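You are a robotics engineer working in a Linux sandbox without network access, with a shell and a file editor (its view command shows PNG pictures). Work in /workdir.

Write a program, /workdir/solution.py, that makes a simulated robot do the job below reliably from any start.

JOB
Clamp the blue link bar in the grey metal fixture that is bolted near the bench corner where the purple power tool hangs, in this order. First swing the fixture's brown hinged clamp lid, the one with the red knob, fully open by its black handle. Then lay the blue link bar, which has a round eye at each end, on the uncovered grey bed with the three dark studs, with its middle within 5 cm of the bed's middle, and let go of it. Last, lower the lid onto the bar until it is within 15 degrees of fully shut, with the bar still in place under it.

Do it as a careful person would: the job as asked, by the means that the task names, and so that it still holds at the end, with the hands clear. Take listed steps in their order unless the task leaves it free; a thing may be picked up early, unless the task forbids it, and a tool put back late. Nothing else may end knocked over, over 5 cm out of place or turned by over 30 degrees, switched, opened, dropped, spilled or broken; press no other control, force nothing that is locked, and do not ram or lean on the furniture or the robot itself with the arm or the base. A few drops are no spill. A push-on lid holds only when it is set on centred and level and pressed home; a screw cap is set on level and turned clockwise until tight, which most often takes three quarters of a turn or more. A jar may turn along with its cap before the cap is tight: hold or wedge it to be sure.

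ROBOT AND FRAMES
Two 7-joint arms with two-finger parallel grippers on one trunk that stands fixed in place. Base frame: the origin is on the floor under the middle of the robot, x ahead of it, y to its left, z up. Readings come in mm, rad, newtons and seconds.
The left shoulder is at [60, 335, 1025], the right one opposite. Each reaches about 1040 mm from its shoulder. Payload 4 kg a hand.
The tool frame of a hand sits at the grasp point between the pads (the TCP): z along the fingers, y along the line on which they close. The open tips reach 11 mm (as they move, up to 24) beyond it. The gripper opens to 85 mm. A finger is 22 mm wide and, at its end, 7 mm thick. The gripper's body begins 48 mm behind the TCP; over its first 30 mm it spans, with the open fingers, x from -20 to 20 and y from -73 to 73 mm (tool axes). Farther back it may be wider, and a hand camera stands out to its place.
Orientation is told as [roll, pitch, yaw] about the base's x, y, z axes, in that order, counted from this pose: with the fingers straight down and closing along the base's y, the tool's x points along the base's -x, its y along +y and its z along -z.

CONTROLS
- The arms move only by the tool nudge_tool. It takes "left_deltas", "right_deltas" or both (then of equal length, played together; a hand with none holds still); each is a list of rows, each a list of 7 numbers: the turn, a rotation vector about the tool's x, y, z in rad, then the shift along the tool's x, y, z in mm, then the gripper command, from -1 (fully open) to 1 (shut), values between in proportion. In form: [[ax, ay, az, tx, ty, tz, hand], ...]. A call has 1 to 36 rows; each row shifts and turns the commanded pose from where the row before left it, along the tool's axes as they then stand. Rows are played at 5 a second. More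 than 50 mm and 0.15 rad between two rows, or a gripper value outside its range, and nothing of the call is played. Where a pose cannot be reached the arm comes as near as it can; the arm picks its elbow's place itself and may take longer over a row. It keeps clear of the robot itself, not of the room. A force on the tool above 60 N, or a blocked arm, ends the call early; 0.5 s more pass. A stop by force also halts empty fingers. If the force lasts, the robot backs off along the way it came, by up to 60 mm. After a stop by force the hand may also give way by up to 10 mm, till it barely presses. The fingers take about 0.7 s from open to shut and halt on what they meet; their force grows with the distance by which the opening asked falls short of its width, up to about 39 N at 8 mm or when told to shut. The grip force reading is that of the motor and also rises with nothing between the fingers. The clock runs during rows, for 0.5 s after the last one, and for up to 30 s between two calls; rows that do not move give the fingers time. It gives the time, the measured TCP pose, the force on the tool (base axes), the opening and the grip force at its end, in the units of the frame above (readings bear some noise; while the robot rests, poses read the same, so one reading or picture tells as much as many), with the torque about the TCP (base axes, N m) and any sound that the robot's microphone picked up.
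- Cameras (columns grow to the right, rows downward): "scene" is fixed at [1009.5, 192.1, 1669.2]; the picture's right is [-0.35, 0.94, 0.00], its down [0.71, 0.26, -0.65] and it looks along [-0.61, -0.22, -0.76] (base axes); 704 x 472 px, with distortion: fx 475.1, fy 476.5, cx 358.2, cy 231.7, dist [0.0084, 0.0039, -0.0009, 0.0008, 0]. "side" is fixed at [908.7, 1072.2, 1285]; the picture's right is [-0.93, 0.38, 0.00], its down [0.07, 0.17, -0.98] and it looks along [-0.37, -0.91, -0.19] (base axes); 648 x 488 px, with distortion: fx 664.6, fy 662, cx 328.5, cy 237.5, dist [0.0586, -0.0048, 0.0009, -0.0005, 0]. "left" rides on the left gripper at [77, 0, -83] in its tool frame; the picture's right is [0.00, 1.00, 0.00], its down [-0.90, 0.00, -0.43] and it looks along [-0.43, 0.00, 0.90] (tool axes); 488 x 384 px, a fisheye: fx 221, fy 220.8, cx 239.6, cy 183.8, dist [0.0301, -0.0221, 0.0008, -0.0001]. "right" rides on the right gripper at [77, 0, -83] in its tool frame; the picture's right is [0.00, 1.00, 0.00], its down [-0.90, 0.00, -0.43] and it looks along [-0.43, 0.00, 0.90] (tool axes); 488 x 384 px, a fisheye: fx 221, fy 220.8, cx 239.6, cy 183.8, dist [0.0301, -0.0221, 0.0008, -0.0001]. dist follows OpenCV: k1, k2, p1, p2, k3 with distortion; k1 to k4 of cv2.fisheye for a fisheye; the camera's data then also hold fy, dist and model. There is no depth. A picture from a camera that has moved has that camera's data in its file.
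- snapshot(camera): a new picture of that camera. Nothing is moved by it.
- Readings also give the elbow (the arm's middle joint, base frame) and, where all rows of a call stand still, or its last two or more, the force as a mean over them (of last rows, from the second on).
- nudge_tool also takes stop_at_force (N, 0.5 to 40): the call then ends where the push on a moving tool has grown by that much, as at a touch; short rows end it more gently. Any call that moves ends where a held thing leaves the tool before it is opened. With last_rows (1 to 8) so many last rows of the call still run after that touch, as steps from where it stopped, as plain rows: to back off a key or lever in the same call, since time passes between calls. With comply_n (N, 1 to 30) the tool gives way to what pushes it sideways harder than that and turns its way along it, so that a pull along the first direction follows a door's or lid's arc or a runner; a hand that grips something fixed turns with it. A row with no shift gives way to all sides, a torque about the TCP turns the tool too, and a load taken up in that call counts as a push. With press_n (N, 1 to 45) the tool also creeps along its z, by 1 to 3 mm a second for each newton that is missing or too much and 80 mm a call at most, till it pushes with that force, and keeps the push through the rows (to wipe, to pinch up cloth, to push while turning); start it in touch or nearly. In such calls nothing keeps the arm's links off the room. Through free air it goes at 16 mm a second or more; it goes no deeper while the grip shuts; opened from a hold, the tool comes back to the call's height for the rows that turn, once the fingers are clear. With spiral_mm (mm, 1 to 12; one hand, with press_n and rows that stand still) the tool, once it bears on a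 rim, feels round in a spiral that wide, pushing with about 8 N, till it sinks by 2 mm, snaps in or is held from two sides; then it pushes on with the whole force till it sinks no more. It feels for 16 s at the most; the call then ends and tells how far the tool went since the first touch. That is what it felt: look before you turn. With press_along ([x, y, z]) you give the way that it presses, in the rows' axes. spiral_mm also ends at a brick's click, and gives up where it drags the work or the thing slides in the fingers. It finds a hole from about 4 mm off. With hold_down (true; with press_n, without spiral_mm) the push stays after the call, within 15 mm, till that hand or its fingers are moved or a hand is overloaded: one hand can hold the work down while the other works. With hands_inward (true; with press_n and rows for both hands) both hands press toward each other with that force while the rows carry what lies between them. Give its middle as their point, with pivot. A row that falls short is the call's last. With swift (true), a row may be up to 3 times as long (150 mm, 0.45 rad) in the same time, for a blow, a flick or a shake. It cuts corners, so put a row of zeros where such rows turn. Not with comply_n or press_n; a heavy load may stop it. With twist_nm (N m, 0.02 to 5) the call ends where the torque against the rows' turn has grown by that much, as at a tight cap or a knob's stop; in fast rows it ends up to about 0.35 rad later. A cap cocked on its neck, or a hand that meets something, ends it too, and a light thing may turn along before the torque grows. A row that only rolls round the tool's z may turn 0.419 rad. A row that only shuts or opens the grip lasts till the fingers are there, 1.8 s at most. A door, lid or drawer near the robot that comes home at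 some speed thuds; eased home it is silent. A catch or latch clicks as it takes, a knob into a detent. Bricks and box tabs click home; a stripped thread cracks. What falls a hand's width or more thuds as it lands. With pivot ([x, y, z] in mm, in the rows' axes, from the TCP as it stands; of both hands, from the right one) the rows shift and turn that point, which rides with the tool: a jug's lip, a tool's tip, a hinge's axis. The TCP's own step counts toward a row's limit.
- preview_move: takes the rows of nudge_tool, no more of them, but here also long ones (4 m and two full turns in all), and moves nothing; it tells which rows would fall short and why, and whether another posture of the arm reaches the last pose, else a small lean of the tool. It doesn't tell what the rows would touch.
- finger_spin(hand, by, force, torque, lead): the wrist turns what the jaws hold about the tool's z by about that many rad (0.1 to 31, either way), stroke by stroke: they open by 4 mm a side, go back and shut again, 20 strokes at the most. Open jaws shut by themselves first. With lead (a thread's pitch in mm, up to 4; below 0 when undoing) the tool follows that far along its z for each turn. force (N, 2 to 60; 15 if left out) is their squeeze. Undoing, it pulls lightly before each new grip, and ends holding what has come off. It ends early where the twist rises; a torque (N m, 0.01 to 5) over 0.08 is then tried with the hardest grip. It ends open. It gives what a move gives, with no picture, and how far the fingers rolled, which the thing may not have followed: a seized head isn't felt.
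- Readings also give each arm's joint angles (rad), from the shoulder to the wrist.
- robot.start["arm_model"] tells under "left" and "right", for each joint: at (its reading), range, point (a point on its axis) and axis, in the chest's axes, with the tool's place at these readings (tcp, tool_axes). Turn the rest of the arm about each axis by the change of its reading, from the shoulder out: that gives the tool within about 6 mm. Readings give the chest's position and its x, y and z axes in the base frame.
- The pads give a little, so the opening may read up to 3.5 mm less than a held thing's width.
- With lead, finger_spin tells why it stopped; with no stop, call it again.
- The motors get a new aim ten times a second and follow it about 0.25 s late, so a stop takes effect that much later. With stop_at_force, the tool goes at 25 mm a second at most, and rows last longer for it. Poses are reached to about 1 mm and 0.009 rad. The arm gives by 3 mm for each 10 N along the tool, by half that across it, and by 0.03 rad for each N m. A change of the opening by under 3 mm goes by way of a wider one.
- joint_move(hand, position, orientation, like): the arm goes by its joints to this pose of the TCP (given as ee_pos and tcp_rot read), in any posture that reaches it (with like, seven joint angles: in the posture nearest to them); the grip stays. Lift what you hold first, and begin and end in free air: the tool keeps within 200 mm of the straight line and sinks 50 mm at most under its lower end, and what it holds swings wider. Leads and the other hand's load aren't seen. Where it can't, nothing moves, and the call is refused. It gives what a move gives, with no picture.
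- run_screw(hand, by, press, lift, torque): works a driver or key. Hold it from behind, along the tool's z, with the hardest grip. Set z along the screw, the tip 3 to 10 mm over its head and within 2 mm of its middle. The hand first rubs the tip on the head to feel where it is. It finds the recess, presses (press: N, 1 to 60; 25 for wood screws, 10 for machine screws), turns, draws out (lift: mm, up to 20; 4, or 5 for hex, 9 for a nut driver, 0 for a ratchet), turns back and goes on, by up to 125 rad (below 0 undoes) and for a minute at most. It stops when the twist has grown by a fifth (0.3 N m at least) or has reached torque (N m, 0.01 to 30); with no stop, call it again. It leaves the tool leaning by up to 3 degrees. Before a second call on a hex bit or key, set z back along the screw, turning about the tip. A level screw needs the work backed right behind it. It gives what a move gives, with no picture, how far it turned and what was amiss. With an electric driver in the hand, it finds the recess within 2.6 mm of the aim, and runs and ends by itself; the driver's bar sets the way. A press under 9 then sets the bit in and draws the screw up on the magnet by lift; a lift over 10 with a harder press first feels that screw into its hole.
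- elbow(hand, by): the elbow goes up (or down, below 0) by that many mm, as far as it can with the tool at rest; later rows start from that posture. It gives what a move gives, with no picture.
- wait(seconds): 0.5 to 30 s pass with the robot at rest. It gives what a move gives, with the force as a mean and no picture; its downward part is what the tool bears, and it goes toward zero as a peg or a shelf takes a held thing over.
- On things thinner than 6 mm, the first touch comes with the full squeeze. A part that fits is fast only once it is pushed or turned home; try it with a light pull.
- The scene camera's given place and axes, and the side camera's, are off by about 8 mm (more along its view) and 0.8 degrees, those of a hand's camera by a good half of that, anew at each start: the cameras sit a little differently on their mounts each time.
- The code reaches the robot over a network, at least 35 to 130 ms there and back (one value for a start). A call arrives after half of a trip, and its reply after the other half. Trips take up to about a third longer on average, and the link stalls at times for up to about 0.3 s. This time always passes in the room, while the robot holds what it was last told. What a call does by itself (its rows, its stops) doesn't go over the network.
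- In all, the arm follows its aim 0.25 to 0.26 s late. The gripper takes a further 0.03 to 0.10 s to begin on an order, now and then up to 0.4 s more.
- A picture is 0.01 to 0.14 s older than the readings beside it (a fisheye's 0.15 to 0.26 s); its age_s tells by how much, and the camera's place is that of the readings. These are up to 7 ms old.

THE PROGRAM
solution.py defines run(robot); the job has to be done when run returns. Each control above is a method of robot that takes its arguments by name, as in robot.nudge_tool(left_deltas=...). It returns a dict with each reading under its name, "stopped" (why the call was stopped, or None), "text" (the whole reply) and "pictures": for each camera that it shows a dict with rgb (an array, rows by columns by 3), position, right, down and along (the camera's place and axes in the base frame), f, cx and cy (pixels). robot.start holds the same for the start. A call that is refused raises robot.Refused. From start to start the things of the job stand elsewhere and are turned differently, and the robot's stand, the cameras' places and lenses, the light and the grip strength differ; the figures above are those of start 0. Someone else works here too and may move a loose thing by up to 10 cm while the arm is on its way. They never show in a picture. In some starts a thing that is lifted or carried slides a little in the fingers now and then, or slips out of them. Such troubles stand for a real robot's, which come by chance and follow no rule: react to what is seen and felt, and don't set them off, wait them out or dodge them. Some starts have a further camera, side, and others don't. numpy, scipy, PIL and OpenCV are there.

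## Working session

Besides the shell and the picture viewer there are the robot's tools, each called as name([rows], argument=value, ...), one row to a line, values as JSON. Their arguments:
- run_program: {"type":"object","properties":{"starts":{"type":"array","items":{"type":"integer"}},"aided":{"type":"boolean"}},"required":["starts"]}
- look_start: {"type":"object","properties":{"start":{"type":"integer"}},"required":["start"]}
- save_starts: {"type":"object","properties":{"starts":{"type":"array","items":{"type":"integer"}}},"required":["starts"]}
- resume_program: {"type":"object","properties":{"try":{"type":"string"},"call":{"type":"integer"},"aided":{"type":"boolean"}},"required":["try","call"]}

Start 0 reads:
time: 0.0
left_ee_pos: [424.6, 176.4, 1156.5]
left_tcp_rot: [0.0, 0.0, 0.0]
left_contact_force: [0.7, 0.3, -0.1]
left_moment: [0.01, -0.02, -0.01]
left_width: 85.2
left_gripper_force: 0.1
left_joint angles: [-0.082, 0.255, -0.661, 1.265, 0.157, 1.674, 2.594]
left_elbow: [157.6, 342.4, 1434.7]
right_ee_pos: [347.3, -144.9, 1177.0]
right_tcp_rot: [0.0, 0.0, 0.0]
right_contact_force: [-0.2, 0.1, -0.3]
right_moment: [0.01, 0.04, 0.03]
right_width: 85.0
right_gripper_force: 0.1
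right_joint angles: [0.586, 0.072, 0.019, 1.367, -0.002, 1.705, 2.574]
right_elbow: [86.9, -318.1, 1447.3]
chest position: [0.0, -0.0, 1024.7]
chest axes: [[1.0, 0.0, 0.0], [0.0, 1.0, 0.0], [0.0, 0.0, 1.0]]
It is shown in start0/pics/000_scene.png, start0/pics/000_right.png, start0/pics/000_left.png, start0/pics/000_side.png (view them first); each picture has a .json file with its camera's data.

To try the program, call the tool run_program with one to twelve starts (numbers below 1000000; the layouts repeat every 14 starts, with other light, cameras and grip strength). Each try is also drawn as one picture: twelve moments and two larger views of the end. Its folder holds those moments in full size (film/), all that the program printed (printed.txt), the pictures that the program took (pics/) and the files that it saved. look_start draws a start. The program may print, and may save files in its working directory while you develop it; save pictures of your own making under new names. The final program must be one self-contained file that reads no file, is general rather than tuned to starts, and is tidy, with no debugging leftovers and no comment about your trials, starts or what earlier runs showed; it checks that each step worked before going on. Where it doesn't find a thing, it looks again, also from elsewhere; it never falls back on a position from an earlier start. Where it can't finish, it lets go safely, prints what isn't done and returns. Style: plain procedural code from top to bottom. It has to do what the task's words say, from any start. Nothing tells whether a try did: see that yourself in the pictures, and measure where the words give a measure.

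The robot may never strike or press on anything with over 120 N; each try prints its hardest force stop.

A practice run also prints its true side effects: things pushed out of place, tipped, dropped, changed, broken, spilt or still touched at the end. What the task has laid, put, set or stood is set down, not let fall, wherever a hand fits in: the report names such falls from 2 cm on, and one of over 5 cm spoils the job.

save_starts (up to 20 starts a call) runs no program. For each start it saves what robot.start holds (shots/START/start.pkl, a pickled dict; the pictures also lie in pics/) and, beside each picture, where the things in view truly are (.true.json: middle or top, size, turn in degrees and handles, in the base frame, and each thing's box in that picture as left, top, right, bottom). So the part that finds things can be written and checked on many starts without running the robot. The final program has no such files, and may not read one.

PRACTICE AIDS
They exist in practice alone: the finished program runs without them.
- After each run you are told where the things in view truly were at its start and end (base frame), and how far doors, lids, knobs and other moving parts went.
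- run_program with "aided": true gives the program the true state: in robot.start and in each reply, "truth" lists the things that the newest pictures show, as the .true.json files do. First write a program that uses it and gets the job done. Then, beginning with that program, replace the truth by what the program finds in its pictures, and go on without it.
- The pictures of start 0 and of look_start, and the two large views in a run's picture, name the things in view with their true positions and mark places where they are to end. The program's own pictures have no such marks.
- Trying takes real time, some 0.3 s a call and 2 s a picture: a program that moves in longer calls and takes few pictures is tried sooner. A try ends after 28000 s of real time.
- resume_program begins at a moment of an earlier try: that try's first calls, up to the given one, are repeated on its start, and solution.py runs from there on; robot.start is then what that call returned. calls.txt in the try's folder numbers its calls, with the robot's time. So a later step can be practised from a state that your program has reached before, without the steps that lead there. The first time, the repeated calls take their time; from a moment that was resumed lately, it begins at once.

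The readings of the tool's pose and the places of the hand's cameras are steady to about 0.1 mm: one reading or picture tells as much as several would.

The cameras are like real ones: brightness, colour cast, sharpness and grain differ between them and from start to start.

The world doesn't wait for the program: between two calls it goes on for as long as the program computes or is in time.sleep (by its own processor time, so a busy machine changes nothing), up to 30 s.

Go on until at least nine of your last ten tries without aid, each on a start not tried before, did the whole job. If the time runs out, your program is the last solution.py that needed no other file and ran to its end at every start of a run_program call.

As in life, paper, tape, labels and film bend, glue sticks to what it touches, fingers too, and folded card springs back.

```bash
cd /workdir; ls -laR . | head -50; cat start0/pics/*.json; nproc; free -g; python3 -c "import cv2, scipy, numpy; print(cv2.__version__, scipy.__version__, numpy.__version__)"
```

```text
.:
total 16
drwxr-xr-x  4 agent agent 4096 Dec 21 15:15 .
drwxr-xr-x 22 root  root  4096 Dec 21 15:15 ..
drwxr-xr-x  2 agent agent 4096 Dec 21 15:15 pics
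drwxr-xr-x  3 agent agent 4096 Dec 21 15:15 start0

./pics:
total 8
drwxr-xr-x 2 agent agent 4096 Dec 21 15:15 .
drwxr-xr-x 4 agent agent 4096 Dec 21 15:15 ..

./start0:
total 12
drwxr-xr-x 3 agent agent 4096 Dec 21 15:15 .
drwxr-xr-x 4 agent agent 4096 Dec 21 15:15 ..
drwxr-xr-x 2 agent agent 4096 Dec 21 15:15 pics

./start0/pics:
total 1416
drwxr-xr-x 2 agent agent   4096 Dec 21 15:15 .
drwxr-xr-x 3 agent agent   4096 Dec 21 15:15 ..
-rw-r--r-- 1 agent agent    270 Jan  1  1970 000_left.json
-rw-r--r-- 1 agent agent 269648 Jan  1  1970 000_left.png
-rw-r--r-- 1 agent agent    271 Jan  1  1970 000_right.json
-rw-r--r-- 1 agent agent 268231 Jan  1  1970 000_right.png
-rw-r--r-- 1 agent agent    272 Jan  1  1970 000_scene.json
-rw-r--r-- 1 agent agent 463218 Jan  1  1970 000_scene.png
-rw-r--r-- 1 agent agent    275 Jan  1  1970 000_side.json
-rw-r--r-- 1 agent agent 413934 Jan  1  1970 000_side.png
{"position": [347.1, 176.8, 1238.9], "right": [0.001, 1.0, 0.0004], "down": [0.9024, -0.0011, 0.4309], "along": [0.4309, -0.0001, -0.9024], "f": 221.0, "cx": 239.6, "cy": 183.8, "fy": 220.8, "dist": [0.0301, -0.0221, 0.0008, -0.0001], "model": "fisheye", "age_s": 0.172}{"position": [269.3, -144.4, 1259.5], "right": [0.0005, 1.0, 0.0004], "down": [0.9025, -0.0006, 0.4308], "along": [0.4308, 0.0001, -0.9025], "f": 221.0, "cx": 239.6, "cy": 183.8, "fy": 220.8, "dist": [0.0301, -0.0221, 0.0008, -0.0001], "model": "fisheye", "age_s": 0.168}{"position": [1009.5, 192.1, 1669.2], "right": [-0.3459, 0.9383, 0.0], "down": [0.715, 0.2636, -0.6475], "along": [-0.6075, -0.224, -0.762], "f": 475.1, "cx": 358.2, "cy": 231.7, "fy": 476.5, "dist": [0.0084, 0.0039, -0.0009, 0.0008, 0], "model": "radial", "age_s": 0.076}{"position": [908.7, 1072.2, 1285.0], "right": [-0.9268, 0.3757, 0.0], "down":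 [0.0709, 0.1749, -0.982], "along": [-0.3689, -0.9101, -0.1887], "f": 664.6, "cx": 328.5, "cy": 237.5, "fy": 662.0, "dist": [0.0586, -0.0048, 0.0009, -0.0005, 0], "model": "radial", "age_s": 0.048}2
               total        used        free      shared  buff/cache   available
Mem:               3           0           3           0           0           3
Swap:              0           0           0
4.12.0 1.16.1 2.3.5
```

View /workdir/start0/pics/000_scene.png

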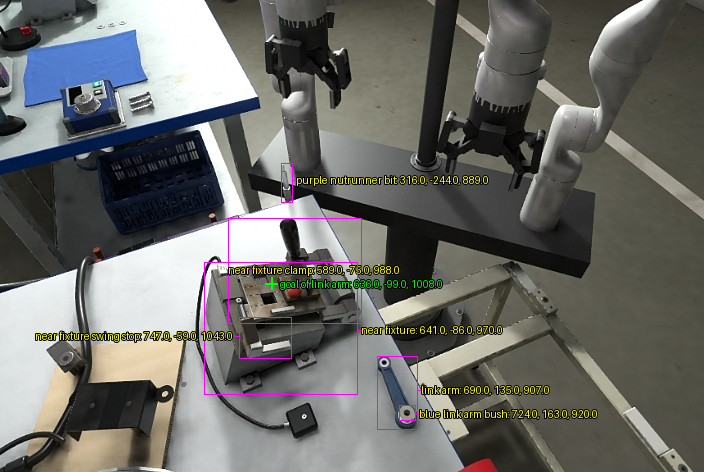

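View /workdir/start0/pics/000_right.png

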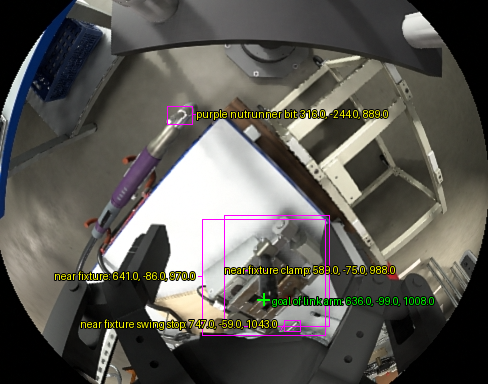

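View /workdir/start0/pics/000_left.png

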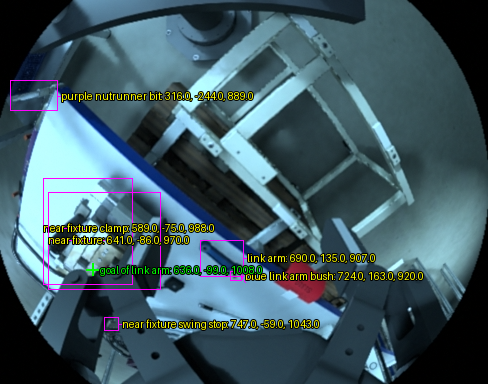

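View /workdir/start0/pics/000_side.png

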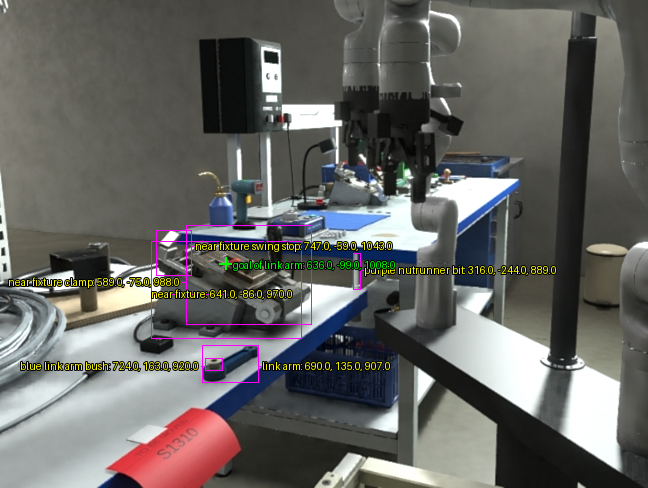

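save_starts(starts=[0,1,2,3,4,5,6,7,8,9,10,11,12,13,14,15,16,17,18,19])

```text
shots/0: start.pkl, pics/000_scene.true.json, pics/000_right.true.json, pics/000_left.true.json, pics/000_side.true.json
shots/1: start.pkl, pics/000_scene.true.json, pics/000_right.true.json, pics/000_left.true.json, pics/000_side.true.json
shots/2: start.pkl, pics/000_scene.true.json, pics/000_right.true.json, pics/000_left.true.json, pics/000_side.true.json
shots/3: start.pkl, pics/000_scene.true.json, pics/000_right.true.json, pics/000_left.true.json, pics/000_side.true.json
shots/4: start.pkl, pics/000_scene.true.json, pics/000_right.true.json, pics/000_left.true.json, pics/000_side.true.json
shots/5: start.pkl, pics/000_scene.true.json, pics/000_right.true.json, pics/000_left.true.json, pics/000_side.true.json
shots/6: start.pkl, pics/000_scene.true.json, pics/000_right.true.json, pics/000_left.true.json, pics/000_side.true.json
shots/7: start.pkl, pics/000_scene.true.json, pics/000_right.true.json, pics/000_left.true.json, pics/000_side.true.json
shots/8: start.pkl, pics/000_scene.true.json, pics/000_right.true.json, pics/000_left.true.json, pics/000_side.true.json
shots/9: start.pkl, pics/000_scene.true.json, pics/000_right.true.json, pics/000_left.true.json, pics/000_side.true.json
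shots/10: start.pkl, pics/000_scene.true.json, pics/000_right.true.json, pics/000_left.true.json, pics/000_side.true.json
shots/11: start.pkl, pics/000_scene.true.json, pics/000_right.true.json, pics/000_left.true.json, pics/000_side.true.json
shots/12: start.pkl, pics/000_scene.true.json, pics/000_right.true.json, pics/000_left.true.json, pics/000_side.true.json
shots/13: start.pkl, pics/000_scene.true.json, pics/000_right.true.json, pics/000_left.true.json, pics/000_side.true.json
shots/14: start.pkl, pics/000_scene.true.json, pics/000_right.true.json, pics/000_left.true.json, pics/000_side.true.json
shots/15: start.pkl, pics/000_scene.true.json, pics/000_right.true.json, pics/000_left.true.json, pics/000_side.true.json
shots/16: start.pkl, pics/000_scene.true.json, pics/000_right.true.json, pics/000_left.true.json, pics/000_side.true.json
shots/17: start.pkl, pics/000_scene.true.json, pics/000_right.true.json, pics/000_left.true.json, pics/000_side.true.json
shots/18: start.pkl, pics/000_scene.true.json, pics/000_right.true.json, pics/000_left.true.json, pics/000_side.true.json
shots/19: start.pkl, pics/000_scene.true.json, pics/000_right.true.json, pics/000_left.true.json, pics/000_side.true.json
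```

```bash
cd /workdir; ls shots/0 shots/0/pics; cat shots/0/pics/000_scene.true.json; echo; python3 -c "
import pickle
d=pickle.load(open('shots/0/start.pkl','rb'))
for k,v in d.items():
    if k=='pictures':
        for c,p in v.items(): print(c,{a:(b if a!='rgb' else b.shape) for a,b in p.items()})
    else: print(k,':',v)
"
```

```text
shots/0:
pics
start.pkl

shots/0/pics:
000_left.json
000_left.png
000_left.true.json
000_right.json
000_right.png
000_right.true.json
000_scene.json
000_scene.png
000_scene.true.json
000_side.json
000_side.png
000_side.true.json
{"time_s": 0.0, "things": [{"name": "near fixture clamp", "centre": [589.0, -75.0, 988.0], "handles": [[545.0, -105.0, 1030.0]], "moves": "turns", "axis": [-0.71, -0.71, 0.0], "pivot": [506.0, -71.0, 942.0], "now": -0.0, "shut_open": [0.0, 95.0], "box": [228, 218, 361, 323]}, {"name": "link arm", "centre": [690.0, 135.0, 907.0], "size": [119.0, 32.0, 14.0], "yaw": 40.0, "tilt": 0, "foot_top_z": [900.0, 914.0], "box": [377, 356, 417, 429]}, {"name": "near fixture", "centre": [641.0, -86.0, 970.0], "size": [252.0, 188.0, 140.0], "yaw": -45.0, "tilt": 0, "foot_top_z": [900.0, 1040.0], "box": [204, 262, 357, 394]}, {"name": "purple nutrunner bit", "centre": [316.0, -244.0, 889.0], "moves": "turns", "axis": [0.0, 0.0, 1.0], "pivot": [315.0, -245.0, 826.0], "now": 0.0, "shut_open": [0.0, 360.0], "box": [281, 163, 292, 202]}, {"name": "blue link arm bush", "centre": [724.0, 163.0, 920.0], "moves": "slides", "axis": [0.0, 0.0, -1.0], "now": 0.0, "shut_open": [0.0, 10.0], "box": [399, 405, 415, 420]}, {"name": "near fixture swing stop", "centre": [747.0, -59.0, 1043.0], "handles": [[742.0, -70.0, 1066.0]], "moves": "turns", "axis": [-0.25, 0.25, 0.94], "pivot": [746.0, -75.0, 1030.0], "now": -90.0, "shut_open": [-90.0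, 0.0], "box": [239, 317, 291, 358]}]}
stopped : None
text : time: 0.0
left_ee_pos: [424.6, 176.4, 1156.5]
left_tcp_rot: [0.0, 0.0, 0.0]
left_contact_force: [0.7, 0.3, -0.1]
left_moment: [0.01, -0.02, -0.01]
left_width: 85.2
left_gripper_force: 0.1
left_joint angles: [-0.082, 0.255, -0.661, 1.265, 0.157, 1.674, 2.594]
left_elbow: [157.6, 342.4, 1434.7]
right_ee_pos: [347.3, -144.9, 1177.0]
right_tcp_rot: [0.0, 0.0, 0.0]
right_contact_force: [-0.2, 0.1, -0.3]
right_moment: [0.01, 0.04, 0.03]
right_width: 85.0
right_gripper_force: 0.1
right_joint angles: [0.586, 0.072, 0.019, 1.367, -0.002, 1.705, 2.574]
right_elbow: [86.9, -318.1, 1447.3]
chest position: [0.0, -0.0, 1024.7]
chest axes: [[1.0, 0.0, 0.0], [0.0, 1.0, 0.0], [0.0, 0.0, 1.0]]
time : 0.0
left_ee_pos : [424.6, 176.4, 1156.5]
left_tcp_rot : [0.0, 0.0, 0.0]
left_contact_force : [0.7, 0.3, -0.1]
left_moment : [0.01, -0.02, -0.01]
left_width : 85.2
left_gripper_force : 0.1
left_joint angles : [-0.082, 0.255, -0.661, 1.265, 0.157, 1.674, 2.594]
left_elbow : [157.6, 342.4, 1434.7]
right_ee_pos : [347.3, -144.9, 1177.0]
right_tcp_rot : [0.0, 0.0, 0.0]
right_contact_force : [-0.2, 0.1, -0.3]
right_moment : [0.01, 0.04, 0.03]
right_width : 85.0
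right_gripper_force : 0.1
right_joint angles : [0.586, 0.072, 0.019, 1.367, -0.002, 1.705, 2.574]
right_elbow : [86.9, -318.1, 1447.3]
chest position : [0.0, -0.0, 1024.7]
chest axes : [[1.0, 0.0, 0.0], [0.0, 1.0, 0.0], [0.0, 0.0, 1.0]]
scene {'position': array([1009.5,  192.1, 1669.2]), 'right': array([-0.3459,  0.9383,  0.    ]), 'down': array([ 0.715 ,  0.2636, -0.6475]), 'along': array([-0.6075, -0.224 , -0.762 ]), 'f': 475.1, 'cx': 358.2, 'cy': 231.7, 'fy': 476.5, 'dist': array([ 0.0084,  0.0039, -0.0009,  0.0008,  0.    ]), 'model': 'radial', 'age_s': 0.076, 'rgb': (472, 704, 3)}
right {'position': array([ 269.3, -144.4, 1259.5]), 'right': array([5.e-04, 1.e+00, 4.e-04]), 'down': array([ 9.025e-01, -6.000e-04,  4.308e-01]), 'along': array([ 4.308e-01,  1.000e-04, -9.025e-01]), 'f': 221.0, 'cx': 239.6, 'cy': 183.8, 'fy': 220.8, 'dist': array([ 0.0301, -0.0221,  0.0008, -0.0001]), 'model': 'fisheye', 'age_s': 0.168, 'rgb': (384, 488, 3)}
left {'position': array([ 347.1,  176.8, 1238.9]), 'right': array([1.e-03, 1.e+00, 4.e-04]), 'down': array([ 0.9024, -0.0011,  0.4309]), 'along': array([ 4.309e-01, -1.000e-04, -9.024e-01]), 'f': 221.0, 'cx': 239.6, 'cy': 183.8, 'fy': 220.8, 'dist': array([ 0.0301, -0.0221,  0.0008, -0.0001]), 'model': 'fisheye', 'age_s': 0.172, 'rgb': (384, 488, 3)}
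side {'position': array([ 908.7, 1072.2, 1285. ]), 'right': array([-0.9268,  0.3757,  0.    ]), 'down': array([ 0.0709,  0.1749, -0.982 ]), 'along': array([-0.3689, -0.9101, -0.1887]), 'f': 664.6, 'cx': 328.5, 'cy': 237.5, 'fy': 662.0, 'dist': array([ 0.0586, -0.0048,  0.0009, -0.0005,  0.    ]), 'model': 'radial', 'age_s': 0.048, 'rgb': (488, 648, 3)}
arm_model : {'left': {'at': [-0.08133, 0.25482, -0.66183, 1.26467, 0.15621, 1.6729, 2.59304], 'range': [[-3.05433, 3.05433], [-2.19911, 2.19911], [-3.05433, 3.05433], [0.03491, 2.53073], [-3.05433, 3.05433], [-2.04204, 2.04204], [-3.05433, 3.05433]], 'point': [[60.0, 330.0, -128.4], [59.6, 335.4, 0.0], [111.9, 346.0, 203.6], [161.4, 345.0, 408.2], [334.9, 231.6, 430.4], [424.8, 176.5, 441.2], [424.7, 176.3, 273.8]], 'axis': [[0.0, 0.0, -1.0], [-0.0813, 0.9967, 0.0], [0.2512, 0.0205, 0.9677], [0.5287, 0.8346, -0.1549], [0.8488, -0.5187, 0.1021], [0.5215, 0.8533, -0.0001], [0.0001, -0.0002, -1.0]], 'slides': [False, False, False, False, False, False, False], 'tcp': [424.7, 176.3, 131.7], 'tool_axes': [[-1.0, 0.0, -0.0001], [0.0, 1.0, -0.0002], [0.0001, -0.0002, -1.0]]}, 'right': {'at': [0.58573, 0.07086, 0.01902, 1.36589, -0.0014, 1.70484, 2.57471], 'range': [[-3.05433, 3.05433], [-2.19911, 2.19911], [-3.05433, 3.05433], [0.03491, 2.53073], [-3.05433, 3.05433], [-2.04204, 2.04204], [-3.05433, 3.05433]], 'point': [[60.0, -330.0, -128.4], [63.0, -334.5, 0.0], [78.9, -331.5, 209.9], [87.9, -317.9, 419.7], [258.7, -201.6, 447.5], [347.2, -145.1, 461.7], [347.1, -144.9, 294.2]], 'axis': [[0.0, 0.0, 1.0], [-0.5529, 0.8333, 0.0], [-0.0591, -0.0392, -0.9975], [-0.5369, 0.8437, -0.0014], [-0.836, -0.5322, -0.1336], [-0.537, 0.8436, 0.0], [0.0, 0.0, 1.0]], 'slides': [False, False, False, False, False, False, False], 'tcp': [347.1, -144.9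, 152.2], 'tool_axes': [[-1.0, -0.0001, 0.0], [-0.0001, 1.0, 0.0], [0.0, 0.0, -1.0]]}}
```

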